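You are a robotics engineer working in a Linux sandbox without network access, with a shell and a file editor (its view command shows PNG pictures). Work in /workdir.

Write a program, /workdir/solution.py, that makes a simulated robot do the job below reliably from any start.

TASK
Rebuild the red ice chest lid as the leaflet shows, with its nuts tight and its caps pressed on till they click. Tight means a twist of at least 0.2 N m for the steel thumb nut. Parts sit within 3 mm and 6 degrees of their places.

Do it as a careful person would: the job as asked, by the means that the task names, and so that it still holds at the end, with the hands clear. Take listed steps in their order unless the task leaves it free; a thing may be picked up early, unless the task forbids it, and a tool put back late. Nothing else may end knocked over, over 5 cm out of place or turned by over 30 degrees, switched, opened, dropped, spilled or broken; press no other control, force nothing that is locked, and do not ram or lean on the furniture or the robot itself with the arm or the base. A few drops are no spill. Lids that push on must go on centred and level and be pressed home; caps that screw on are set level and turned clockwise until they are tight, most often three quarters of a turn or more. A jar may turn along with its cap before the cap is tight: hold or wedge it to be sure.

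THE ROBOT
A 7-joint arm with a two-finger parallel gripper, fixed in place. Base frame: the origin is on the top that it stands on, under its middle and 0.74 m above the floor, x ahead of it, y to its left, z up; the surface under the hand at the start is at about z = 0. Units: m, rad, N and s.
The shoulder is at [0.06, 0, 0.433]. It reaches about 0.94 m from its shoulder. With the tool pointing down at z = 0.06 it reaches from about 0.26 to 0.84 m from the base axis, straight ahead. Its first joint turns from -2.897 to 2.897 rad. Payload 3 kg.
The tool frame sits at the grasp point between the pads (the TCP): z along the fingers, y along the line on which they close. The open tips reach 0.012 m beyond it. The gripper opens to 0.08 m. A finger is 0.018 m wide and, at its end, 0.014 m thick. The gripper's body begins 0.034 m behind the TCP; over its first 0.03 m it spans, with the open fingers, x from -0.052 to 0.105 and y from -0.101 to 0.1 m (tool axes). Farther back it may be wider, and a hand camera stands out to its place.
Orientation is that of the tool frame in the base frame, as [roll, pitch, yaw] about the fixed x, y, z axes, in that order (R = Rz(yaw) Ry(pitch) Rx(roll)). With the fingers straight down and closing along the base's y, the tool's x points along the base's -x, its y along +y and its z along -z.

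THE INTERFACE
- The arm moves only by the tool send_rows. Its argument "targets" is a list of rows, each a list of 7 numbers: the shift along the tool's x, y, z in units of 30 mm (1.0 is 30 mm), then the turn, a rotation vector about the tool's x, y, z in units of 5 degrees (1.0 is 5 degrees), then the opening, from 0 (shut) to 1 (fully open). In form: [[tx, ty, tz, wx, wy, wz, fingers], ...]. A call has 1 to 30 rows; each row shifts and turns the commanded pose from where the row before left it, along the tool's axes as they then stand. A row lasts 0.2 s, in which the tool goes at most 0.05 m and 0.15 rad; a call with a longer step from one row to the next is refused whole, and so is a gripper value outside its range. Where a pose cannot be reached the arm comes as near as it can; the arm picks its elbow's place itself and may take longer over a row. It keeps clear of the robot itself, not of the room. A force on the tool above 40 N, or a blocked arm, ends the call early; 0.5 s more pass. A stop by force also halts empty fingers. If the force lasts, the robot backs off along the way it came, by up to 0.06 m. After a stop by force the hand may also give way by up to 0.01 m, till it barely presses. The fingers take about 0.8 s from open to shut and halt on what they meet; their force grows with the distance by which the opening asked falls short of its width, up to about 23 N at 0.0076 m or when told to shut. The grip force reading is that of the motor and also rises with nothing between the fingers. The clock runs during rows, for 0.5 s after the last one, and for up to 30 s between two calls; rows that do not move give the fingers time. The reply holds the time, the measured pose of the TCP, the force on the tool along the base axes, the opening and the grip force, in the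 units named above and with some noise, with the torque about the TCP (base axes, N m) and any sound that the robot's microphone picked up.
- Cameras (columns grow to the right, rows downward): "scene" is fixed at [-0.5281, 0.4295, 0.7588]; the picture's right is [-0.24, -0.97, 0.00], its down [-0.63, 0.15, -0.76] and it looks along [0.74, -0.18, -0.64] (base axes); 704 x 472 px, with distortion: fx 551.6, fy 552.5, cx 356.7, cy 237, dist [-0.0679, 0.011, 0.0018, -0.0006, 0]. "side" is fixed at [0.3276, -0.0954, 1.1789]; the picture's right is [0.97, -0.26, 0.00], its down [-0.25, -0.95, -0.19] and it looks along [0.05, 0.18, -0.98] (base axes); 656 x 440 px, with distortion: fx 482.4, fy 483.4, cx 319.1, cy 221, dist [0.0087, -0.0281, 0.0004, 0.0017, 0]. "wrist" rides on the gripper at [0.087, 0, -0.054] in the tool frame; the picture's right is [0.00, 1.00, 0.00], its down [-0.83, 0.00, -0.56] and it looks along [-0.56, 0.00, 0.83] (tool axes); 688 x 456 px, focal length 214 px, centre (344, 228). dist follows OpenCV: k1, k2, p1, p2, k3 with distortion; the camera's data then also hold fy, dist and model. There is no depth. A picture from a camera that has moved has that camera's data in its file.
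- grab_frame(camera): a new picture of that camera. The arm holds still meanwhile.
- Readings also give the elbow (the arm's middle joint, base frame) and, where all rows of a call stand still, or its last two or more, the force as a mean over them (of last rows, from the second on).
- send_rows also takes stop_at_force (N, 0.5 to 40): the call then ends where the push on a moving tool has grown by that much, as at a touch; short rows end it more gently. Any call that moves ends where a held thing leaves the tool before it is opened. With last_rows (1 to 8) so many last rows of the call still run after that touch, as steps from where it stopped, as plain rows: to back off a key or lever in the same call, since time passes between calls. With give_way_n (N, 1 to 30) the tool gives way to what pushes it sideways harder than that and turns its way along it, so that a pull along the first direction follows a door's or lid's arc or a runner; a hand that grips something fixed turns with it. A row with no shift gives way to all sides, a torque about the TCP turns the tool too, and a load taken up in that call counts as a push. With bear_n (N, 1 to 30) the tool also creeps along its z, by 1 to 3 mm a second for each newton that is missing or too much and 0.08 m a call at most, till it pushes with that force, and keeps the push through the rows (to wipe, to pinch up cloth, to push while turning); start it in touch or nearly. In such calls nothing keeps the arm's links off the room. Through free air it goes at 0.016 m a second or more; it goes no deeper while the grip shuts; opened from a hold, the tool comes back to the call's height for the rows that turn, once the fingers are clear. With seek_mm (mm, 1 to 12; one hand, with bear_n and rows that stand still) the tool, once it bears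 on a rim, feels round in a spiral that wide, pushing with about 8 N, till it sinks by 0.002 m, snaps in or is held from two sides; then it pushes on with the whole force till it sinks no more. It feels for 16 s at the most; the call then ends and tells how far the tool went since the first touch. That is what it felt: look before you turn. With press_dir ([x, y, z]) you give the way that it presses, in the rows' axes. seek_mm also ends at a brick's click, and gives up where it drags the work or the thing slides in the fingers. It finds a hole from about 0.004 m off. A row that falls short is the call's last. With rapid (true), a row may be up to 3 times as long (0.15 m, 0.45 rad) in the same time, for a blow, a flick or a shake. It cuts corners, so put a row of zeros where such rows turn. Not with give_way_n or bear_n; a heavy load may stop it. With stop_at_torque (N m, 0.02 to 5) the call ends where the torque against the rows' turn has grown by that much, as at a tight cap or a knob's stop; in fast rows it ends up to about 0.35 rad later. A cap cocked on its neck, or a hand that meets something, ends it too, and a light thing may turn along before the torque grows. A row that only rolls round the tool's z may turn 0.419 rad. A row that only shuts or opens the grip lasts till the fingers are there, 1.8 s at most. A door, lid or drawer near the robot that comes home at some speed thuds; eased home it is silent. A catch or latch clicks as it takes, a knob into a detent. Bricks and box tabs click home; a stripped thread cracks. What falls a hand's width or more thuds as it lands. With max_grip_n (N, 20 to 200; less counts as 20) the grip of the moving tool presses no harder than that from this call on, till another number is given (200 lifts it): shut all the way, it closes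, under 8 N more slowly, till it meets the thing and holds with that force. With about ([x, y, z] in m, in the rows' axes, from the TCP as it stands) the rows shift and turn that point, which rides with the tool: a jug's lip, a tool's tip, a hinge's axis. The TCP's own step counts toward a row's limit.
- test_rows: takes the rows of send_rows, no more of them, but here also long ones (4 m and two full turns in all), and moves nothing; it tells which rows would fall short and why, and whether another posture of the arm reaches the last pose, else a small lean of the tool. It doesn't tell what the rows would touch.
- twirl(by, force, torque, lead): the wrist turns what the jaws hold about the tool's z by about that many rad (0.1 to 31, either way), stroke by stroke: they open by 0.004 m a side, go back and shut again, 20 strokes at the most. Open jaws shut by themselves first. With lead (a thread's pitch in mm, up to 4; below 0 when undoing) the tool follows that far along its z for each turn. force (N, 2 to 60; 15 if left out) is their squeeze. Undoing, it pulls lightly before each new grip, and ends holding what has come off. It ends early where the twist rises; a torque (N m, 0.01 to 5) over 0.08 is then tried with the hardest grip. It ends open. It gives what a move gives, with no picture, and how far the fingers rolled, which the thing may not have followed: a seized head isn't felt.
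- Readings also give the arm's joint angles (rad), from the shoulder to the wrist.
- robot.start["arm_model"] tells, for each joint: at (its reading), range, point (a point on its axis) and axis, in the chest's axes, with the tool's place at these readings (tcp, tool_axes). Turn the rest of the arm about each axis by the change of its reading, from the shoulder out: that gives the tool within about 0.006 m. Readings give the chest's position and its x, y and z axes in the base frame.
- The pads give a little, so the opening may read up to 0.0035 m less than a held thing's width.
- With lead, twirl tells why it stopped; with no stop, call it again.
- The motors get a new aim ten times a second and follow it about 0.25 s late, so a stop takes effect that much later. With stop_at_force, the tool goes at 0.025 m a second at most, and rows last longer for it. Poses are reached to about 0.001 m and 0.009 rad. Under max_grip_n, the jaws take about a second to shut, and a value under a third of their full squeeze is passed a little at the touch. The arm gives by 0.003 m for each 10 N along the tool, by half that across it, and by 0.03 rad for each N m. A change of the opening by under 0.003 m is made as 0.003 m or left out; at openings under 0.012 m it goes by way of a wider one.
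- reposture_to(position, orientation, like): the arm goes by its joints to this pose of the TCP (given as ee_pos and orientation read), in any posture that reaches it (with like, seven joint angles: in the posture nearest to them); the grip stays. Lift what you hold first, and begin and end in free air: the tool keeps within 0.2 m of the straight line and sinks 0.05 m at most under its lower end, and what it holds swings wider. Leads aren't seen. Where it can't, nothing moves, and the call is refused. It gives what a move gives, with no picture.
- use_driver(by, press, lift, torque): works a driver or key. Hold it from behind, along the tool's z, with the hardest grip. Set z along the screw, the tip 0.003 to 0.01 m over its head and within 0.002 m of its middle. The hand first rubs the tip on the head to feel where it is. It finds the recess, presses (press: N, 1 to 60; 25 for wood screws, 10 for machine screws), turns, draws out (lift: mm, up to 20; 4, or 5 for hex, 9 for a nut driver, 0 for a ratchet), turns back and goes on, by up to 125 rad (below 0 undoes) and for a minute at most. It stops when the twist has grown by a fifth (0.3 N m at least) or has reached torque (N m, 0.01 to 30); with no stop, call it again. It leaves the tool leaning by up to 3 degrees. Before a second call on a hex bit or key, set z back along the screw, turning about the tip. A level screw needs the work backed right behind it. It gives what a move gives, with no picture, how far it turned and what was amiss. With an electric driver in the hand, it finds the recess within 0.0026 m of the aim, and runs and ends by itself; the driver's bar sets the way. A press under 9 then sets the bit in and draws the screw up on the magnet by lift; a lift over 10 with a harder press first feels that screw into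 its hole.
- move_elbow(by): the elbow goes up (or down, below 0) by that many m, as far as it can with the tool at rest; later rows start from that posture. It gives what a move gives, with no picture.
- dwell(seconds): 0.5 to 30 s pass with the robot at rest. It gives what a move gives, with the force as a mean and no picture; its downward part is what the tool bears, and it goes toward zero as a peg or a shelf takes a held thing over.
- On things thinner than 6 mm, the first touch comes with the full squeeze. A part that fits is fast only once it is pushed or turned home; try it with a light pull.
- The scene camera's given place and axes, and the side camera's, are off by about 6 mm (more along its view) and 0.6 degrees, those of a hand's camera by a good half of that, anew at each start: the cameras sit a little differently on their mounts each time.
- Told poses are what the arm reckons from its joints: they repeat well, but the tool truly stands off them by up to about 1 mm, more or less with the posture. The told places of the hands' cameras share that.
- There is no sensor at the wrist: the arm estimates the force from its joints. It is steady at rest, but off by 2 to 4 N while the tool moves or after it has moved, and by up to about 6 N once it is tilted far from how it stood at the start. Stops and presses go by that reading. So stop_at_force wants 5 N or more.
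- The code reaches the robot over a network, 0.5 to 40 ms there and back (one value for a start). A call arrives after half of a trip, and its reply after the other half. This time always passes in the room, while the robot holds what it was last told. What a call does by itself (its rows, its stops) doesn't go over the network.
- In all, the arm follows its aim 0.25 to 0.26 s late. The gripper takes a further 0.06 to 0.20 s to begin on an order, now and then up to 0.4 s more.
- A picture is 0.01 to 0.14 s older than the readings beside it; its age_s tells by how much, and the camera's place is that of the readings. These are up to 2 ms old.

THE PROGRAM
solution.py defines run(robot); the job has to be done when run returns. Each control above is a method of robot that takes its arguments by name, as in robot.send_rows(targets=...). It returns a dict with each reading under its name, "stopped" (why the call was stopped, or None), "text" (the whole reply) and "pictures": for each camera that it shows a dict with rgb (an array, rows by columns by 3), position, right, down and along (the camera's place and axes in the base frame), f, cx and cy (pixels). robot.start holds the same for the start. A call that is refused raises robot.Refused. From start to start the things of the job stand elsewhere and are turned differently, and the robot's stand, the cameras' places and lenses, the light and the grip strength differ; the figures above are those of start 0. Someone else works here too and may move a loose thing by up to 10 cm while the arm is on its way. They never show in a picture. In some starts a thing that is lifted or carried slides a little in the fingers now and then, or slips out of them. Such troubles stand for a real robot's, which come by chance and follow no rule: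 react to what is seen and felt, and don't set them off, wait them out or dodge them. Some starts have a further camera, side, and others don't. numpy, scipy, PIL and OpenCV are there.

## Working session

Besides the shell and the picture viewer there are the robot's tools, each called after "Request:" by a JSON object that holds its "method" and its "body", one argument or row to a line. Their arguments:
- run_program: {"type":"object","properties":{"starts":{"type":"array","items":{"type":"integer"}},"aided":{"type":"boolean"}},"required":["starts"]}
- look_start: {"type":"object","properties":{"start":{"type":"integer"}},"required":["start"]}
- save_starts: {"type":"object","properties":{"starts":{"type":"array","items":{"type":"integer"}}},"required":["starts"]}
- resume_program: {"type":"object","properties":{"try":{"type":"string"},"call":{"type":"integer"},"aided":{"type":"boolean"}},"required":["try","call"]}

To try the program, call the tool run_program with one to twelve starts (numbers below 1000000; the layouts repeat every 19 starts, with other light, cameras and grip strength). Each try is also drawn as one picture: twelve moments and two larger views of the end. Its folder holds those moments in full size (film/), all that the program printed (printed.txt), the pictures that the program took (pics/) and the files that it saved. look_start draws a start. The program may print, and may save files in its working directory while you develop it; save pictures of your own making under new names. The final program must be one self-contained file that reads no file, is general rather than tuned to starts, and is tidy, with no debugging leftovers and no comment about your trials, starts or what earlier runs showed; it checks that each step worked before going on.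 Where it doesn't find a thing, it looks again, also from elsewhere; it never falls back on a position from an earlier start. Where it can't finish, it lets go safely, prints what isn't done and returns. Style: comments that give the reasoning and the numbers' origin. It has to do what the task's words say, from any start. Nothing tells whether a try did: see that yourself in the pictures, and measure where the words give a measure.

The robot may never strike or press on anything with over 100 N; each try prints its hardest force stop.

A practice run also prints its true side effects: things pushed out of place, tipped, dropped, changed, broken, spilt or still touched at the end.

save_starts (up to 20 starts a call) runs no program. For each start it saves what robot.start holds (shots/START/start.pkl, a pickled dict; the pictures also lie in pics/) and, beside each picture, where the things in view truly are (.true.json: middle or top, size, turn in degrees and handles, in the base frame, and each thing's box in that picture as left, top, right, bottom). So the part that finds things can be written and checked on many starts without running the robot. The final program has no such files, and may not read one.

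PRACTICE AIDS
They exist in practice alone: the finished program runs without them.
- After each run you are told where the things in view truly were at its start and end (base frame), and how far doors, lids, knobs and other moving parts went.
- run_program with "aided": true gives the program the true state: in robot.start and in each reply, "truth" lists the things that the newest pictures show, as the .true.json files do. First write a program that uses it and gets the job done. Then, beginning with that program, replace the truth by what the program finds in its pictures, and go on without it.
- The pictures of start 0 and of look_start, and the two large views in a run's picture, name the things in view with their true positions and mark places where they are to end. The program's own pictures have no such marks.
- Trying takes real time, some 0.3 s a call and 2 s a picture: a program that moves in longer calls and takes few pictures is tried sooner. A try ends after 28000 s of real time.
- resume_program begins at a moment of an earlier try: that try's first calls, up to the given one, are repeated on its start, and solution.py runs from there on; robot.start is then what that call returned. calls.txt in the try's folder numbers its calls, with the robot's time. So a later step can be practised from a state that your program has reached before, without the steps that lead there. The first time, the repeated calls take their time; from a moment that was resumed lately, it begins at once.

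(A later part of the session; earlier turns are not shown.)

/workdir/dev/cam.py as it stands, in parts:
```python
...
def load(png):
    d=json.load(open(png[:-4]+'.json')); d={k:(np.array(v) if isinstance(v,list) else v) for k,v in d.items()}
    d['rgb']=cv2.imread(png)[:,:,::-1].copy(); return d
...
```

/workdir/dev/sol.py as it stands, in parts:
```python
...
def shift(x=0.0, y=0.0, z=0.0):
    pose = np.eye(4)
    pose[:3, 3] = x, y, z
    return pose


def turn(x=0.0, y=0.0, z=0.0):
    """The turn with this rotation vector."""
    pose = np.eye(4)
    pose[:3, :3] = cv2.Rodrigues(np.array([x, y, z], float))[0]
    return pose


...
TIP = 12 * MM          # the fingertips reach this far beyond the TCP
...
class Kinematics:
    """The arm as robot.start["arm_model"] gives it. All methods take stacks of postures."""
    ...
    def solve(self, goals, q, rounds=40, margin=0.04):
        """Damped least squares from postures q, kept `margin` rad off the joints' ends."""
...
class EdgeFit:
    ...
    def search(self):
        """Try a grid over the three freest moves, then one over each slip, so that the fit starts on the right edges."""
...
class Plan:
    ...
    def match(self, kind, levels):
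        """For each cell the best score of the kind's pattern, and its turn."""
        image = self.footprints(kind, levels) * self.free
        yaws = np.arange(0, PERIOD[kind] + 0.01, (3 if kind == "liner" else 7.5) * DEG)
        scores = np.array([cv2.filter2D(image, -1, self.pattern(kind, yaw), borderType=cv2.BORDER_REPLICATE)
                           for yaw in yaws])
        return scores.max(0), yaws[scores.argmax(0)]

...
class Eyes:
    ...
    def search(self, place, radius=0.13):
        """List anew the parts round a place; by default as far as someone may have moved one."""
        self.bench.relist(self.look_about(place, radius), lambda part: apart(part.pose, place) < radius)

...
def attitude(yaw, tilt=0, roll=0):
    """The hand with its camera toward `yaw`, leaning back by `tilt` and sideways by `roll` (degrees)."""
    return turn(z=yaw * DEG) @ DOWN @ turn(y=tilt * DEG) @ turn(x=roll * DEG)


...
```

```bash
cd /workdir/dev; cat > t_far.py <<'EOF'
from data import *
import sol
st=pickle.load(open('/workdir/shots/167/start.pkl','rb')); K=Kinematics(st)
print(K.low,K.high)
az=np.arctan2(-0.117,0.896)
for z in (0.012,0.03):
  for name,att in [(f'yaw{y} tilt{t} roll{r}',attitude(y,t,r)) for y,t,r in ((0,0,0),(0,-20,0),(0,-35,0),(180,20,0),(180,35,0),(180,43,0),(180,55,0),(180,65,0),(0,20,0),(0,35,0),(0,43,0),(0,55,0),(0,65,0),(90,0,20),(90,0,-20),(90,0,32),(90,0,-32),(-90,0,32),(-90,0,-32))]:
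    best={}
    for margin in (0.04,0.0):
        for r in np.arange(0.78,0.95,0.002):
            g=shift(0.06,0,0)@turn(z=az)@shift(r,0,z)@att@shift(z=-TIP)
            seeds=K.seeds(g); q,ok=K.solve(np.repeat(g[None],len(seeds),0),seeds,80,margin)
            if ok.any(): best[margin]=(round(r,3),q[ok][0].round(2))
    if best: print(z,name,'dir',att[:3,2].round(2),best.get(0.04),best.get(0.0,(0,))[0])
EOF
OMP_NUM_THREADS=1 python3 t_far.py
```

```text
[-2.86 -1.73 -2.86  0.1  -2.86 -0.58 -3.65] [2.86 1.73 2.86 3.04 2.86 3.12 2.08]
0.012 yaw0 tilt20 roll0 dir [ 0.34 -0.   -0.94] (np.float64(0.834), array([-0.13,  1.65, -0.  ,  0.5 ,  0.  ,  0.65, -3.14])) 0.834
0.012 yaw0 tilt35 roll0 dir [ 0.57 -0.   -0.82] (np.float64(0.854), array([-0.13,  1.67, -0.  ,  0.59,  0.  ,  0.28, -3.14])) 0.854
0.012 yaw0 tilt43 roll0 dir [ 0.68 -0.   -0.73] (np.float64(0.854), array([-0.13,  1.67, -0.  ,  0.66,  0.  ,  0.05, -3.14])) 0.856
0.012 yaw0 tilt55 roll0 dir [ 0.82 -0.   -0.57] (np.float64(0.838), array([-0.13,  1.68, -0.  ,  0.79,  0.  , -0.29, -3.14])) 0.842
0.012 yaw0 tilt65 roll0 dir [ 0.91 -0.   -0.42] None 0.814
0.012 yaw90 tilt0 roll-20 dir [ 0.34 -0.   -0.94] (np.float64(0.834), array([-0.13,  1.64, -0.  ,  0.5 ,  0.  ,  0.65,  1.57])) 0.834
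0.012 yaw90 tilt0 roll-32 dir [ 0.53 -0.   -0.85] (np.float64(0.852), array([-0.13,  1.67, -0.  ,  0.56,  0.  ,  0.36,  1.57])) 0.852
0.012 yaw-90 tilt0 roll32 dir [ 0.53  0.   -0.85] (np.float64(0.852), array([-0.13,  1.67, -0.  ,  0.56,  0.  ,  0.36, -1.57])) 0.852
0.03 yaw0 tilt0 roll0 dir [ 0. -0. -1.] (np.float64(0.784), array([-0.13,  1.57, -0.  ,  0.47,  0.  ,  1.1 , -3.14])) 0.784
0.03 yaw0 tilt20 roll0 dir [ 0.34 -0.   -0.94] (np.float64(0.84), array([-0.13,  1.6 , -0.  ,  0.53,  0.  ,  0.66, -3.14])) 0.84
0.03 yaw0 tilt35 roll0 dir [ 0.57 -0.   -0.82] (np.float64(0.862), array([-0.13,  1.65, -0.  ,  0.57,  0.  ,  0.31, -3.14])) 0.862
0.03 yaw0 tilt43 roll0 dir [ 0.68 -0.   -0.73] (np.float64(0.864), array([-0.13,  1.66, -0.  ,  0.63,  0.  ,  0.1 , -3.14])) 0.866
0.03 yaw0 tilt55 roll0 dir [ 0.82 -0.   -0.57] (np.float64(0.852), array([-0.13,  1.68, -0.  ,  0.73,  0.  , -0.23, -3.14])) 0.856
0.03 yaw0 tilt65 roll0 dir [ 0.91 -0.   -0.42] None 0.83
0.03 yaw90 tilt0 roll-20 dir [ 0.34 -0.   -0.94] (np.float64(0.84), array([-0.13,  1.6 , -0.  ,  0.53,  0.  ,  0.66,  1.57])) 0.84
0.03 yaw90 tilt0 roll-32 dir [ 0.53 -0.   -0.85] (np.float64(0.86), array([-0.13,  1.67, -0.  ,  0.51,  0.  ,  0.41,  1.57])) 0.86
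0.03 yaw-90 tilt0 roll32 dir [ 0.53  0.   -0.85] (np.float64(0.86), array([-0.13,  1.67, -0.  ,  0.5 ,  0.  ,  0.41, -1.57])) 0.86
```

```bash
cd /workdir; for n in 161 166 157 159 160 155; do echo "=== $n"; grep -n -B4 -A2 "passed its limit\|blocked" runs/031_start$n/log.txt | grep -v "^--" | cut -c1-250; done | cut -c1-250 | head -120
```

```text
=== 161
1137-862 t1369 send_rows [0.0, 0.0, 0.0, 0.0, 0.0, 0.0, 23.5, 1] -> [0.0807, 0.2942, 0.0556] F [-0.32, -0.85, -0.53] T [0.16, -0.18, 0.1] op 0.0239 0.1 
1138-863 t1370 send_rows [-0.0, -0.0, -13.8, -0.0, -0.0, -0.0, 23.5, 1] -> [0.0806, 0.2939, 0.0698] F [0.4, -0.6, -0.7] T [0.08, -0.14, 0.11] op 0.0239 0.1 
1139-864 t1371 send_rows [0.0, 0.0, 0.0, 0.0, 0.0, 0.0, 0.0, 1] -> [0.0806, 0.2938, 0.0697] F [0.26, -0.49, -0.57] T [0.06, -0.17, 0.11] op 0.0 20.1 
1140-865 t1371 send_rows [0.1, 0.0, -0.0, -0.0, -0.0, -0.0, 0.0, 1] -> [0.0806, 0.2938, 0.0697] F [0.1, -0.5, -0.6] T [0.09, -0.17, 0.11] op 0.0 20.3 
1141:866 t1374 send_rows [0.0, 0.0, 20.6, -0.0, -0.0, -0.0, 0.0, 11] 25 -> [0.0807, 0.2942, 0.0596] F [-0.5, 0.0, -0.4] T [0.07, -0.34, 0.1] op 0.0 0.0 <<heard: snap | stops so far: 1, the hardest at 40 N | stopped in row 9: the force on the tool pas
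1142-# pressed [0.14 0.22 0.6 ]
1143-867 t1374 send_rows [-0.3, -0.1, -10.4, -0.1, -0.1, 0.1, 0.0, 2] -> [0.0807, 0.2939, 0.0702] F [-0.7, 0.3, -2.3] T [0.03, -0.26, 0.02] op 0.0 0.0 <<stops so far: 1, the hardest at 40 N>>
1172-887 t1403 send_rows [0.0, 0.0, 0.0, 0.0, 0.0, 0.0, 23.5, 1] -> [0.338, 0.2283, 0.0558] F [0.12, 1.24, 0.49] T [0.05, -0.2, 0.19] op 0.0239 0.1 <<stops so far: 1, the hardest at 40 N>>
1173-888 t1404 send_rows [-0.0, 0.0, -13.7, -0.0, 0.0, 0.0, 23.5, 1] -> [0.338, 0.228, 0.0703] F [-0.2, 1.7, -0.3] T [-0.18, -0.18, 0.01] op 0.0239 0.1 <<stops so far: 1, the hardest at 40 N>>
1174-889 t1405 send_rows [0.0, 0.0, 0.0, 0.0, 0.0, 0.0, 0.0, 1] -> [0.338, 0.2281, 0.0702] F [-0.15, 1.68, -0.31] T [-0.17, -0.17, 0.01] op 0.0 20.3 <<stops so far: 1, the hardest at 40 N>>
1175-890 t1405 send_rows [-0.3, -0.0, 0.0, -0.0, 0.0, 0.0, 0.0, 1] -> [0.338, 0.2281, 0.0702] F [-0.2, 1.7, -0.3] T [-0.18, -0.19, 0.01] op 0.0 20.0 <<stops so far: 1, the hardest at 40 N>>
1176:891 t1408 send_rows [0.0, -0.0, 20.6, -0.0, 0.0, 0.0, 0.0, 11] 25 -> [0.3386, 0.2282, 0.0596] F [-0.9, 1.7, -0.7] T [-0.07, -0.21, 0.11] op 0.0 0.4 <<heard: snap | stops so far: 2, the hardest at 40 N | stopped in row 9: the force on the tool pa
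1177-# pressed [ 0.67 -0.3   0.6 ]
1178-892 t1409 send_rows [0.3, 0.7, -10.4, 0.0, 0.2, 0.2, 0.0, 2] -> [0.3376, 0.2286, 0.0699] F [-0.6, 1.2, -0.3] T [-0.06, -0.23, 0.09] op 0.0 0.1 <<stops so far: 2, the hardest at 40 N>>
=== 166
1205-915 grab_frame pic 106
1206-# inspect [('liner', np.float64(0.72), np.int64(108))] [-0.68 -0.7   0.  ]
1207-916 t1363 send_rows [1.0, -0.0, 40.0, -0.0, -0.0, 0.0, 31.4, 2] -> [0.2755, 0.1852, 0.0633] F [-0.4, -0.2, 1.1] T [0.0, -0.13, -0.05] op 0.0315 0.2 
1208-917 t1365 send_rows [0.0, 0.0, 35.0, 0.0, 0.0, 0.0, 31.4, 2] 6 -> [0.2759, 0.1853, 0.0289] F [-2.8, -1.4, 15.9] T [-0.01, 0.15, 0.01] op 0.0315 0.1 
1209:918 t1367 send_rows [0.0, 0.0, 0.0, 0.0, 0.0, 0.0, 0.0, 1] 200 -> [0.2756, 0.1851, 0.0289] F [-0.46, 0.02, 2.26] T [0.76, -0.46, 0.2] op 0.0177 42.7 <<stops so far: 1, the hardest at 40 N | stopped in row 1: the force on the tool passed its limi
1210-919 t1367 send_rows [0.0, 0.0, 0.0, 0.0, 0.0, 0.0, 0.0, 1] 200 -> [0.2757, 0.1852, 0.029] F [-0.85, -0.34, 1.67] T [0.2, -0.01, -0.01] op 0.0177 42.8 <<stops so far: 1, the hardest at 40 N>>
1211-920 t1370 send_rows [-10.8, -38.5, -50.0, -0.0, 0.0, 0.0, 0.0, 7] -> [0.3097, 0.1645, 0.0786] F [0.6, 0.2, -1.4] T [0.03, 0.04, -0.01] op 0.0177 43.2 <<stops so far: 1, the hardest at 40 N>>
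1301-984 t1461 send_rows [0.0, 0.0, 0.0, 0.0, 0.0, 0.0, 23.5, 1] -> [0.3686, 0.0458, 0.0553] F [-0.05, -0.36, -0.12] T [0.0, -0.02, -0.05] op 0.0237 0.1 <<stops so far: 1, the hardest at 40 N>>
1302-985 t1462 send_rows [0.0, 0.0, -14.7, -0.0, 0.0, 0.0, 23.5, 1] -> [0.368, 0.045, 0.0703] F [-0.3, 0.4, -0.5] T [-0.02, -0.07, -0.04] op 0.0237 0.1 <<stops so far: 1, the hardest at 40 N>>
1303-986 t1463 send_rows [0.0, 0.0, 0.0, 0.0, 0.0, 0.0, 0.0, 1] -> [0.3681, 0.045, 0.0703] F [-0.42, 0.32, -0.51] T [-0.01, -0.1, -0.03] op 0.0 33.1 <<stops so far: 1, the hardest at 40 N>>
1304-987 t1464 send_rows [-0.0, -0.0, -0.0, -0.0, 0.0, 0.0, 0.0, 1] -> [0.3681, 0.045, 0.0703] F [-0.43, 0.33, -0.53] T [-0.02, -0.09, -0.03] op 0.0 33.0 <<stops so far: 1, the hardest at 40 N>>
1305:988 t1466 send_rows [-0.1, -0.0, 20.6, -0.0, 0.0, 0.0, 0.0, 11] 25 -> [0.3688, 0.0457, 0.0596] F [-0.2, -0.6, 0.5] T [0.19, -0.17, 0.08] op 0.0 0.1 <<heard: snap | stops so far: 2, the hardest at 40 N | stopped in row 9: the force on the tool pa
1306-# pressed [0.37 0.35 0.6 ]
1307-989 t1467 send_rows [0.3, -0.5, -10.4, -0.1, 0.1, 0.1, 0.0, 2] -> [0.368, 0.0455, 0.0694] F [0.0, -0.3, -0.1] T [0.17, -0.13, -0.03] op 0.0 0.1 <<stops so far: 2, the hardest at 40 N>>
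=== 157
1001-724 t1004 send_rows [0.4, -0.2, 40.0, 0.0, 0.0, -0.0, 31.4, 2] -> [-0.0019, 0.3207, 0.0631] F [-0.1, -0.7, -1.2] T [0.09, 0.11, 0.17] op 0.0312 0.0 
1002-725 t1007 send_rows [-0.0, -0.0, 35.0, 0.0, -0.0, 0.0, 31.4, 2] 6 -> [-0.0018, 0.3206, 0.0289] F [-0.4, -0.6, 0.4] T [0.41, 0.14, 0.14] op 0.0312 0.1 <<stopped in row 2: the force on the tool changed by as much as was asked; the commanded pose n
1003-726 t1008 send_rows [-0.0, -0.0, 0.4, 0.0, -0.0, 0.0, 31.4, 1] 9.0 -> [-0.0018, 0.3206, 0.0289] F [-0.4, -0.6, 0.3] T [0.4, 0.13, 0.16] op 0.0312 0.0 
1004-727 t1009 send_rows [0.0, 0.0, 0.0, 0.0, 0.0, 0.0, 0.0, 1] 200 -> [-0.0017, 0.3206, 0.029] F [-0.07, -0.63, 3.24] T [0.31, 0.15, 0.11] op 0.0177 31.6 
1005:728 t1010 send_rows [58.9, -54.1, -50.0, 0.0, -0.0, 0.0, 0.0, 9] -> [-0.002, 0.3205, 0.0289] F [-1.6, -0.1, -0.3] T [0.19, 0.03, 0.18] op 0.0177 31.7 <<stops so far: 1, the hardest at 40 N | stopped in row 1: the force on the tool passed its lim
1006:##  a move with the liner was stopped: stopped in row 1: the force on the tool passed its limit at 40 N (the readings are from after the stop); the commanded pose is now the measured one; trying again
1007-729 t1010 send_rows [0.0, 0.0, 0.0, 0.0, 0.0, 0.0, 0.0, 1] 200 -> [-0.0016, 0.3206, 0.029] F [-0.06, -0.32, 0.86] T [0.05, 0.2, 0.25] op 0.0177 31.4 <<stops so far: 1, the hardest at 40 N>>
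1008-730 t1016 send_rows [77.6, -20.4, -181.1, 0.1, 0.1, 0.2, 0.0, 12] -> [0.0391, 0.3909, 0.2092] F [-0.1, 0.8, -2.7] T [0.09, -0.02, 0.0] op 0.0177 31.8 <<stops so far: 1, the hardest at 40 N>>
=== 159
999-728 t1123 send_rows [0.0, 0.0, 35.0, 0.0, -0.0, -0.0, 31.4, 2] 6 -> [0.2216, 0.2648, 0.0301] F [0.0, -0.8, 1.1] T [0.01, 0.09, -0.04] op 0.0312 0.2 <<stopped in row 2: the force on the tool changed by as much as was asked; the commanded pose now 
1000-729 t1124 send_rows [0.0, 0.0, 1.6, 0.0, -0.0, -0.0, 31.4, 1] 9.0 -> [0.2214, 0.2647, 0.03] F [-0.1, -1.8, 8.3] T [0.06, 0.09, -0.05] op 0.031 0.1 
1001-730 grab_frame pic 156
1002-# last look 0.54 49 [2.04 0.03 0.  ]
1003:731 t1125 send_rows [0.0, 0.0, 0.0, 0.0, 0.0, 0.0, 0.0, 1] 200 -> [0.2213, 0.2644, 0.0301] F [-0.29, -1.94, 7.75] T [0.25, 0.11, -0.03] op 0.0204 0.0 <<stops so far: 1, the hardest at 40 N | stopped in row 1: the force on the tool passed its lim
1004-732 t1126 send_rows [0.0, 0.0, 0.0, 0.0, 0.0, 0.0, 0.0, 1] 200 -> [0.2215, 0.2643, 0.0298] F [-0.06, -1.34, 2.14] T [0.33, 0.36, -0.09] op 0.0178 33.1 <<stops so far: 1, the hardest at 40 N>>
1005-733 t1127 send_rows [0.1, 0.1, -50.0, 0.0, -0.0, -0.0, 0.0, 3] -> [0.2218, 0.264, 0.0802] F [-1.1, -1.3, -0.7] T [0.19, -0.05, -0.22] op 0.0178 33.0 <<stops so far: 1, the hardest at 40 N>>
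1067-778 t1203 send_rows [0.0, 0.0, 0.0, 0.0, 0.0, 0.0, 23.5, 1] -> [0.5278, -0.4351, 0.0566] F [0.87, -0.34, 1.17] T [0.01, 0.08, -0.25] op 0.0238 0.2 <<stops so far: 1, the hardest at 40 N>>
1068-779 t1203 send_rows [0.0, -0.0, -12.9, -0.0, 0.0, 0.0, 23.5, 1] -> [0.5278, -0.435, 0.0701] F [0.7, 0.1, 1.9] T [-0.09, 0.19, -0.14] op 0.0238 0.1 <<stops so far: 1, the hardest at 40 N>>
1069-780 t1204 send_rows [0.0, 0.0, 0.0, 0.0, 0.0, 0.0, 0.0, 1] -> [0.5278, -0.4351, 0.07] F [0.12, 0.32, 1.76] T [-0.12, 0.12, -0.16] op 0.0 25.9 <<stops so far: 1, the hardest at 40 N>>
1070-781 t1205 send_rows [-0.1, 0.0, -0.0, -0.0, 0.0, 0.0, 0.0, 1] -> [0.5279, -0.4352, 0.07] F [-0.1, 0.5, 1.8] T [-0.14, 0.12, -0.16] op 0.0 25.7 <<stops so far: 1, the hardest at 40 N>>
1071:782 t1208 send_rows [-0.0, 0.0, 20.6, -0.0, 0.0, 0.0, 0.0, 11] 25 -> [0.5292, -0.4366, 0.0606] F [-0.2, 0.3, 1.7] T [0.0, 0.1, -0.14] op 0.0 0.0 <<heard: snap | stops so far: 2, the hardest at 40 N | stopped in row 11: the force on the tool pass
1072-# pressed [ 0.74 -1.6   1.6 ]
1073-783 t1209 send_rows [1.8, -0.3, -9.4, 0.1, -0.2, -0.0, 0.0, 2] -> [0.5283, -0.4345, 0.0701] F [1.6, -0.6, 0.7] T [0.04, 0.21, -0.16] op 0.0 0.1 <<stops so far: 2, the hardest at 40 N>>
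1256-921 t1478 reposture_to [0.393, -0.429, 0.129] -> [0.393, -0.429, 0.1292] F [0.7, -0.6, 0.2] T [-0.04, 0.06, -0.18] op 0.0317 0.1 q [-0.9, 0.54, -0.01, 2.21, 0.02, 0.38, -0.56] <<stops so far: 2, the hardest at 40 N>>
1257-922 grab_frame pic 183
1258-# shell 1.0 52 [-0.16 -0.42  0.4  -0.74]
1259-923 t1479 send_rows [0.0, -0.4, 40.0, -0.0, -0.0, 0.0, 31.4, 2] -> [0.3926, -0.4295, 0.089] F [-0.3, -0.7, 1.4] T [-0.05, -0.06, -0.01] op 0.0317 0.1 <<stops so far: 2, the hardest at 40 N>>
1260:924 t1481 send_rows [0.0, 0.0, 35.0, 0.0, 0.0, -0.0, 31.4, 2] 6 -> [0.3928, -0.4292, 0.0558] F [0.5, -0.9, -0.3] T [0.0, 0.17, -0.16] op 0.0317 0.0 <<stops so far: 3, the hardest at 40 N | stopped in row 2: the force on the tool passed its limit
1261-925 t1482 send_rows [0.0, 0.0, 0.0, 0.0, 0.0, 0.0, 0.0, 1] 200 -> [0.3928, -0.4292, 0.0558] F [1.22, -0.48, 0.01] T [0.0, 0.44, -0.05] op 0.0178 33.4 <<stops so far: 3, the hardest at 40 N>>
1262-926 t1484 send_rows [-0.1, 0.1, -50.0, -0.0, 0.0, -0.0, 0.0, 3] -> [0.392, -0.4287, 0.1057] F [-0.9, -1.7, -11.8] T [0.18, -0.07, -0.05] op 0.0178 33.0 <<stops so far: 3, the hardest at 40 N>>
=== 160
859-634 t1030 send_rows [0.0, 0.0, 0.0, 0.0, 0.0, 0.0, 23.5, 1] -> [0.3312, 0.0778, 0.0557] F [1.01, -0.49, -0.75] T [0.13, 0.04, -0.04] op 0.0238 0.1 
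860-635 t1031 send_rows [-0.0, -0.0, -13.8, -0.0, -0.0, -0.0, 23.5, 1] -> [0.331, 0.0776, 0.0697] F [0.6, 0.1, -0.2] T [0.14, 0.06, -0.04] op 0.0238 0.1 
861-636 t1032 send_rows [0.0, 0.0, 0.0, 0.0, 0.0, 0.0, 0.0, 1] -> [0.331, 0.0776, 0.0696] F [0.51, 0.12, -0.25] T [0.13, 0.07, -0.02] op 0.0 24.5 
862-637 t1033 send_rows [-0.4, 0.0, 0.0, -0.0, -0.0, -0.0, 0.0, 1] -> [0.331, 0.0776, 0.0696] F [0.6, 0.1, -0.3] T [0.13, 0.07, -0.04] op 0.0 24.3 
863:638 t1035 send_rows [0.0, 0.0, 20.6, -0.0, -0.0, -0.0, 0.0, 11] 25 -> [0.3327, 0.0774, 0.0595] F [0.0, 0.2, -0.2] T [-0.06, -0.18, -0.12] op 0.0003 0.0 <<heard: snap | stops so far: 1, the hardest at 40 N | stopped in row 9: the force on the tool
864-# pressed [ 0.88 -0.01  0.5 ]
865-639 t1036 send_rows [1.3, 0.0, -10.5, 0.1, -0.0, -0.1, 0.0, 2] -> [0.3313, 0.0771, 0.0701] F [0.5, -0.8, -1.7] T [0.25, 0.04, -0.22] op 0.0 0.1 <<stops so far: 1, the hardest at 40 N>>
=== 155
986-719 grab_frame pic 157
987-# inspect [('liner', np.float64(0.76), np.int64(118))] [ 0.45 -0.81  0.  ]
988-720 t1058 send_rows [2.2, -0.3, 41.5, 0.0, -0.0, 0.0, 0.0, 2] -> [-0.2761, 0.2842, 0.061] F [-1.6, 0.9, -0.6] T [-0.01, 0.16, 0.13] op 0.0 33.6 
989-721 t1060 send_rows [0.0, 0.0, 30.0, 0.0, -0.0, 0.0, 0.0, 2] 8 -> [-0.2744, 0.274, 0.0332] F [-0.1, 1.6, 1.2] T [-0.04, 0.18, 0.17] op 0.0 34.1 
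990:722 t1061 send_rows [-2.1, 0.0, 5.6, 0.0, -0.0, 0.0, 0.0, 3] -> [-0.2748, 0.2756, 0.0311] F [-1.4, 1.7, -0.1] T [-0.13, 0.06, 0.17] op 0.0 0.0 <<stops so far: 1, the hardest at 40 N | stopped in row 3: the force on the tool passed its limit at 40
991-723 t1062 send_rows [-48.8, -73.6, -13.3, -0.2, -0.1, 0.0, 0.0, 18] 15 -> [-0.2686, 0.2816, 0.0312] F [-1.2, 1.2, 0.5] T [-0.07, 0.08, -0.09] op 0.0 0.0 <<stops so far: 1, the hardest at 40 N | stopped in row 4: the force on the tool changed by a
992-724 t1064 send_rows [0.0, 0.0, -75.0, 0.0, -0.0, -0.0, 0.0, 5] -> [-0.273, 0.3065, 0.1015] F [-1.1, -0.1, -0.2] T [-0.04, 0.02, -0.07] op 0.0 0.1 <<stops so far: 1, the hardest at 40 N>>
1158-848 t1282 send_rows [0.0, 0.0, 0.0, 0.0, 0.0, 0.0, 23.5, 1] -> [0.3691, 0.0956, 0.0555] F [-1.84, 1.35, 0.04] T [0.01, -0.06, 0.03] op 0.0237 0.0 <<stops so far: 1, the hardest at 40 N>>
1159-849 t1283 send_rows [0.0, -0.0, -14.6, -0.0, -0.0, 0.0, 23.5, 1] -> [0.3688, 0.0954, 0.0705] F [-1.5, 1.3, 0.3] T [-0.11, 0.07, -0.02] op 0.0237 0.1 <<stops so far: 1, the hardest at 40 N>>
1160-850 t1284 send_rows [0.0, 0.0, 0.0, 0.0, 0.0, 0.0, 0.0, 1] -> [0.3687, 0.0954, 0.0705] F [-1.49, 1.38, 0.42] T [-0.09, 0.07, -0.03] op 0.0 34.3 <<stops so far: 1, the hardest at 40 N>>
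1161-851 t1285 send_rows [0.5, 0.0, 0.0, -0.0, -0.0, 0.0, 0.0, 1] -> [0.3696, 0.0955, 0.0704] F [-1.3, 0.5, -0.5] T [-0.03, 0.07, 0.03] op 0.0 34.6 <<stops so far: 1, the hardest at 40 N>>
1162:852 t1287 send_rows [-0.0, 0.0, 20.6, -0.0, -0.0, 0.0, 0.0, 11] 25 -> [0.3698, 0.0952, 0.0594] F [-0.5, 0.7, 0.2] T [-0.23, 0.11, 0.15] op 0.0 0.1 <<heard: snap | stops so far: 2, the hardest at 40 N | stopped in row 9: the force on the tool pas
1163-# pressed [0.1  0.21 0.4 ]
1164-853 t1288 send_rows [-0.5, 0.2, -10.6, -0.1, -0.1, -0.3, 0.0, 2] -> [0.369, 0.095, 0.0701] F [-1.8, 2.1, 0.0] T [-0.3, 0.08, 0.01] op 0.0 0.1 <<stops so far: 2, the hardest at 40 N>>
```

```bash
cd /workdir; python3 - <<'EOF'
import re,glob
for f in sorted(glob.glob('runs/02[5-7]_*/log.txt')+glob.glob('runs/031_*/log.txt')):
    L=open(f).read().split('\n')
    for i,l in enumerate(L):
        m=re.match(r'# pick (liner|lid) .*lean (\d+)',l)
        if m:
            out=[]
            for l2 in L[i+1:i+14]:
                if l2.startswith('# pick'): break
                mm=re.search(r'send_rows \[.*?\] (6|9\.0|200) -> \[.*?, .*?, (.*?)\] F \[.*?, .*?, (.*?)\]',l2)
                if mm: out.append(f"{mm[1]}:z{float(mm[2])*1000:.1f} F{float(mm[3]):.0f}"+('!' if 'stopped in row' in l2 else '')+('40' if 'passed its' in l2 else ''))
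            if out: print(f[5:17],m[1],m[2],*out)
EOF
```

```text
025_start100 liner 0 6:z28.7 F-1! 9.0:z28.7 F-1 200:z28.7 F-1
025_start100 lid 0 6:z54.8 F3! 9.0:z54.7 F5 200:z54.7 F5
025_start104 liner 0 6:z29.0 F-2! 9.0:z28.9 F1 200:z28.9 F-1
025_start106 liner 30 6:z31.6 F1 200:z31.6 F1
025_start107 liner 0 6:z29.1 F0 200:z28.9 F1
025_start108 liner 0 6:z28.8 F-0! 9.0:z28.9 F-0 200:z28.9 F0
025_start109 liner 0 6:z29.2 F-0 200:z29.2 F3
025_start111 liner 0 6:z29.2 F-1! 9.0:z29.1 F2 200:z29.2 F3
025_start112 liner 0 6:z28.8 F-2 200:z28.8 F-1
025_start113 liner 0 6:z28.8 F1 200:z28.8 F1
025_start95/ liner 0 6:z29.0 F1 200:z29.1 F1
025_start97/ liner 0 6:z28.9 F1! 9.0:z28.9 F1 200:z28.9 F1
025_start98/ liner 43 6:z31.9 F-2! 9.0:z31.9 F-2 200:z31.9 F-2
025_start98/ lid 0 6:z54.6 F3 200:z54.7 F3 6:z68.9 F-10!
026_start114 liner 0 6:z28.9 F1! 9.0:z28.9 F1 200:z29.0 F1
026_start115 liner 0 6:z29.3 F2 200:z29.4 F4!40 200:z29.5 F0
026_start118 liner 0 6:z28.8 F-0 200:z28.9 F-0
026_start120 liner 0 6:z28.9 F0! 9.0:z29.0 F0 200:z29.1 F1
026_start120 lid 0 6:z54.9 F2 200:z54.9 F3
026_start121 liner 0 6:z29.0 F1 200:z29.1 F1
026_start121 lid 0 6:z54.9 F2 200:z55.0 F3
026_start122 liner 0 6:z28.9 F2 200:z28.9 F2
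026_start123 liner 0 6:z28.7 F-1! 9.0:z28.7 F-1 200:z28.8 F-0
026_start124 liner 0 6:z29.0 F3! 9.0:z29.0 F2 200:z29.0 F3
026_start129 liner 0 6:z29.3 F2! 9.0:z29.3 F5
026_start129 liner 0 6:z29.3 F2! 9.0:z29.3 F2 200:z29.4 F4
026_start130 liner 0 6:z29.2 F0! 9.0:z29.2 F3
026_start130 liner 0 6:z29.1 F2 200:z29.1 F4
026_start130 liner 15 6:z64.5 F0! 9.0:z62.8 F5 200:z62.6 F4 6:z33.9 F2
026_start130 liner 0 6:z29.4 F1! 9.0:z29.3 F4
026_start130 liner 0 6:z29.2 F2 200:z29.3 F3
027_start135 liner 0 6:z29.0 F2! 9.0:z29.0 F2 200:z29.1 F4
027_start136 liner 43 6:z31.5 F4 200:z31.6 F3
027_start136 lid 0 6:z54.3 F1 200:z54.2 F2
027_start138 liner 0 6:z28.7 F1 200:z28.8 F1
027_start138 liner 8 6:z36.0 F-0! 9.0:z35.9 F2 200:z36.7 F3
027_start138 liner 0 6:z28.5 F-0! 9.0:z28.5 F-0
027_start138 liner 0 6:z28.9 F-1!40 200:z28.9 F-1
027_start138 lid 0 6:z54.7 F1! 9.0:z54.6 F3 200:z54.7 F3
027_start139 liner 0 6:z29.0 F2!40 200:z29.1 F3
027_start139 lid 0 6:z55.1 F2! 9.0:z55.0 F4 200:z55.0 F6!40 200:z55.1 F2
027_start140 liner 0 6:z28.9 F1 200:z28.9 F2
027_start140 lid 0 6:z55.0 F3! 9.0:z55.0 F5 200:z55.1 F5
027_start141 liner 0 6:z28.7 F-1
027_start141 liner 0 6:z29.0 F-0 200:z29.0 F-0
027_start143 liner 0 6:z29.1 F-0 200:z29.0 F0
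027_start145 liner 0 6:z29.4 F2! 9.0:z29.4 F5
027_start145 liner 0 6:z29.1 F3! 9.0:z29.1 F2 200:z29.1 F5
027_start146 liner 0 6:z29.0 F3 200:z28.9 F4
027_start150 liner 0 6:z29.1 F2! 9.0:z29.0 F5 200:z29.0 F6
027_start151 liner 0 6:z28.7 F-2 200:z28.7 F-1
031_start152 liner 0 6:z29.1 F1 200:z29.2 F1
031_start152 liner 0 6:z29.1 F0! 9.0:z29.1 F4 200:z29.1 F4
031_start153 liner 0 6:z28.8 F1 200:z28.9 F1
031_start155 liner 43 6:z31.7 F1 200:z31.5 F1
031_start155 lid 0 6:z55.0 F1! 9.0:z54.9 F4 200:z55.0 F4
031_start156 liner 0 6:z29.9 F1! 9.0:z29.8 F4 200:z29.9 F4
031_start157 liner 0 6:z29.0 F1
031_start157 liner 0 6:z28.9 F0! 9.0:z28.9 F0 200:z29.0 F3 200:z29.0 F1
031_start157 liner 0 6:z29.0 F1! 9.0:z29.0 F1 200:z28.9 F3
031_start157 lid 0 6:z54.9 F0! 9.0:z54.9 F3 200:z54.9 F2
031_start159 liner 0 6:z30.1 F1! 9.0:z30.0 F8 200:z30.1 F8!40 200:z29.8 F2
031_start159 lid 0 6:z56.0 F2! 9.0:z55.9 F6 200:z55.9 F7 200:z103.9 F-0
031_start159 lid 0 6:z55.8 F-0!40 200:z55.8 F0 6:z70.4 F-9!
031_start160 liner 0 6:z28.7 F1! 9.0:z28.7 F1 200:z28.7 F1
031_start160 liner 0 6:z28.7 F7
031_start160 liner 0 6:z29.0 F0 200:z29.1 F1
031_start161 liner 0 6:z28.9 F1
031_start161 liner 0 6:z28.7 F4 200:z28.7 F3
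031_start163 liner 30 6:z31.6 F5 200:z31.6 F4
031_start166 liner 0 6:z28.9 F1
031_start166 liner 0 6:z28.9 F16 200:z28.9 F2!40 200:z29.0 F2
031_start168 liner 0 6:z28.8 F2 200:z28.8 F2
```

```bash
cd /workdir; grep -n -B7 -A4 "was refused" runs/031_start161/log.txt | cut -c1-330 | head -50; grep -n -B8 -A3 "## " runs/031_start152/log.txt | cut -c1-260 | head -30
```

```text
639-470 t814 send_rows [-0.9, -0.1, 40.0, -0.0, -0.0, 0.0, 38.0, 2] -> [0.3615, 0.0553, 0.0559] F [-0.4, -1.0, 0.5] T [0.17, -0.21, 0.08] op 0.0379 0.2 
640-471 t815 send_rows [0.0, -0.0, 35.0, -0.0, -0.0, 0.0, 38.0, 2] 6 -> [0.361, 0.0552, 0.0209] F [-0.6, -1.2, -0.5] T [0.21, -0.11, 0.16] op 0.0379 0.0 
641-472 t816 send_rows [0.0, 0.0, 0.0, 0.0, 0.0, 0.0, 0.0, 1] 200 -> [0.361, 0.0552, 0.0209] F [-0.49, -1.27, -0.66] T [0.22, -0.09, 0.17] op 0.0237 26.3 
642-473 t818 send_rows [0.0, -0.0, -50.0, -0.0, -0.0, 0.0, 0.0, 3] -> [0.3607, 0.0552, 0.0709] F [-0.8, -0.4, -1.3] T [0.0, -0.24, 0.0] op 0.0237 25.9 
643-474 t824 send_rows [-92.1, 206.4, -20.3, -7.8, 7.3, -148.8, 0.0, 30] -> [0.2154, 0.1893, 0.1095] F [0.3, 0.4, 0.4] T [-0.03, -0.17, 0.03] op 0.0237 25.9 
644-475 t826 send_rows [-4.3, 6.8, -1.5, 0.3, 2.1, -14.9, 0.0, 3] -> [0.2121, 0.1861, 0.1108] F [1.3, 0.6, -1.0] T [0.09, 0.01, 0.04] op 0.0237 25.9 <<out of reach, approached as far as the arm can: row 3 (row 3: the arm would meet the robot's body; short by 0.003 m and 0.087 rad)>>
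645-476 reposture_to {'position': [0.20984676600785793, 0.18357680556071476, 0.11059960355912878], 'like': [0.46501483863395243, 0.3455388840576917, 0.07562607927199774, 2.8089322056156623, -2.042199292442928, 0.02998509751172297, -0.5471715188946568], 'orientation': [-3.141592653588814, -0.001999739833393299, -0.015850466157440
646:##  reposture_to was refused: it found no way there; nothing moved; trying again
647-477 t826 send_rows [0.0, 0.0, 0.0, 0.0, 0.0, 0.0, 0.0, 1] 200 -> [0.2121, 0.1859, 0.1107] F [1.18, 0.59, -1.2] T [0.06, -0.01, 0.03] op 0.0237 25.5 
648-478 t831 send_rows [202.8, 15.8, 42.5, -0.6, 0.5, 67.9, 0.0, 12] -> [0.3608, 0.055, 0.0699] F [-0.2, -0.3, -0.6] T [0.11, -0.14, 0.05] op 0.0237 26.5 
649-479 t832 reposture_to [0.361, 0.055, 0.071] -> [0.361, 0.0547, 0.0707] F [-1.0, -1.3, -1.3] T [0.19, -0.16, 0.15] op 0.0237 26.1 q [0.34, 0.52, -0.28, 2.83, -0.62, -0.24, -1.13] 
650-480 t833 reposture_to [0.361, 0.055, 0.071] -> [0.361, 0.0545, 0.0706] F [0.0, -1.0, -1.6] T [0.09, -0.11, 0.13] op 0.0237 26.0 q [0.26, 0.51, -0.14, 2.86, -0.3, -0.23, -1.41] 
--
670-497 t858 send_rows [0.5, 0.3, 40.0, -0.0, -0.0, 0.0, 38.0, 2] -> [0.3598, 0.0552, 0.0558] F [-1.3, 0.3, 1.3] T [-0.05, -0.31, 0.12] op 0.0378 0.0 
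671-498 t860 send_rows [0.0, 0.0, 35.0, -0.0, -0.0, 0.0, 38.0, 2] 6 -> [0.3596, 0.0549, 0.0205] F [-0.7, -0.7, 1.1] T [0.05, -0.16, 0.11] op 0.0378 0.0 
672-499 t861 send_rows [0.0, 0.0, 0.0, 0.0, 0.0, 0.0, 0.0, 1] 200 -> [0.3596, 0.0549, 0.0205] F [-0.83, -0.66, 0.86] T [0.07, -0.14, 0.1] op 0.0237 25.5 
673-500 t862 send_rows [0.0, 0.0, -50.0, -0.0, -0.0, 0.0, 0.0, 3] -> [0.3594, 0.0555, 0.0709] F [-2.0, -0.2, -0.4] T [0.05, -0.31, -0.05] op 0.0237 26.2 
674-501 t869 send_rows [-125.9, 181.8, -19.1, -10.7, 6.3, -176.1, 0.0, 30] -> [0.2152, 0.1898, 0.1094] F [-0.1, -0.2, 0.8] T [-0.03, -0.12, 0.03] op 0.0237 26.1 
675-502 t870 send_rows [-6.7, 4.3, -1.4, -0.8, 2.0, -17.6, 0.0, 3] -> [0.213, 0.1872, 0.109] F [-1.3, 0.4, -0.1] T [0.0, -0.14, 0.03] op 0.0237 26.5 <<out of reach, approached as far as the arm can: row 2 (row 2: the arm would meet the robot's body; short by 0.002 m and 0.07 rad)>>
676-503 reposture_to {'position': [0.20985027507034218, 0.18385790523056744, 0.11020089425395638], 'like': [0.4538448014923312, 0.34803305062397344, 0.08767027257725912, 2.8066284086000852, -2.054465519299335, 0.03394572422300155, -1.0586006908630394], 'orientation': [3.1415926535893606, -0.004002649129249969, 0.5079221712550452
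677:##  reposture_to was refused: it found no way there; nothing moved; trying again
678-504 t871 send_rows [0.0, 0.0, 0.0, 0.0, 0.0, 0.0, 0.0, 1] 200 -> [0.2131, 0.1871, 0.109] F [-1.19, 0.53, -0.05] T [0.0, -0.13, 0.02] op 0.0237 25.6 
679-505 t875 send_rows [95.7, 45.9, 23.3, -0.8, 2.1, 46.2, 0.0, 9] -> [0.3067, 0.1388, 0.0863] F [-1.8, 1.2, 2.0] T [-0.25, -0.27, -0.03] op 0.0237 25.8 
680-506 t876 reposture_to [0.307, 0.139, 0.086] -> [0.3071, 0.1391, 0.086] F [-1.5, 0.0, 1.1] T [-0.12, -0.26, -0.05] op 0.0237 25.9 q [0.79, 0.47, -0.38, 2.92, -0.56, -0.29, -1.66] 
681-507 t878 send_rows [98.8, 17.0, 18.0, -1.0, -1.0, 47.5, 0.0, 8] -> [0.3608, 0.0551, 0.0704] F [-0.7, 0.2, 0.4] T [-0.19, -0.2, -0.04] op 0.0237 25.8 
908-682 t1044 send_rows [0.0, 0.0, 35.0, 0.0, 0.0, 0.0, 31.4, 2] 6 -> [-0.0885, 0.3253, 0.0291] F [0.2, -2.3, 1.1] T [0.37, -0.08, 0.0] op 0.0315 0.0 
909-683 grab_frame pic 66
910-# last look 0.72 63 [-0.15 -1.6   0.  ]
911-684 t1046 send_rows [0.0, 0.0, 0.0, 0.0, 0.0, 0.0, 0.0, 1] 200 -> [-0.0884, 0.3253, 0.0292] F [0.1, -2.51, 0.92] T [0.06, 0.04, 0.06] op 0.0178 34.5 
912-685 t1048 send_rows [55.1, 58.0, -50.0, 0.0, 0.0, 0.0, 0.0, 8] -> [-0.0185, 0.3648, 0.0789] F [1.2, -2.8, -2.7] T [0.44, -0.04, 0.01] op 0.0178 34.2 
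913-686 t1052 send_rows [2.5, -2.3, -120.8, -0.0, 0.1, 0.0, 0.0, 9] -> [-0.0179, 0.3644, 0.1992] F [-2.0, -1.6, -2.7] T [0.42, -0.27, -0.06] op 0.0178 34.2 
914-687 t1058 send_rows [245.7, 319.0, 70.6, 1.7, 4.3, 77.9, 0.0, 24] -> [0.3407, 0.2604, 0.1048] F [-0.6, -1.7, -2.1] T [0.35, -0.06, 0.1] op 0.0171 33.9 
915-688 t1065 send_rows [-130.0, 3.5, 28.0, -0.0, -0.0, 0.0, 0.0, 9] 15 -> [0.2242, 0.2619, 0.078] F [3.2, -2.5, -1.4] T [0.51, 0.03, 0.08] op 0.0171 33.4 <<stopped in row 9: the force on the tool changed by as much as was asked; the commanded pose now lies on
916:##  a move with the liner was stopped: stopped in row 9: the force on the tool changed by as much as was asked; the commanded pose now lies on the row's line, as far along as the tool got; trying again
917-689 t1065 send_rows [0.0, 0.0, 0.0, 0.0, 0.0, 0.0, 0.0, 1] 200 -> [0.2242, 0.2606, 0.0776] F [2.51, -1.18, -0.68] T [0.37, 0.09, 0.07] op 0.0171 33.8 
918-690 t1068 send_rows [116.6, -3.1, -25.1, -0.0, -0.0, 0.0, 0.0, 8] -> [0.3405, 0.2602, 0.1021] F [0.2, -3.5, -2.5] T [0.49, -0.11, -0.11] op 0.0171 33.7 
919-691 t1074 send_rows [112.3, 263.3, 25.1, -0.0, -0.0, -1.3, 0.0, 18] -> [0.4494, -0.0044, 0.0757] F [1.3, -0.9, -1.2] T [0.34, 0.15, -0.01] op 0.0171 33.4 
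```

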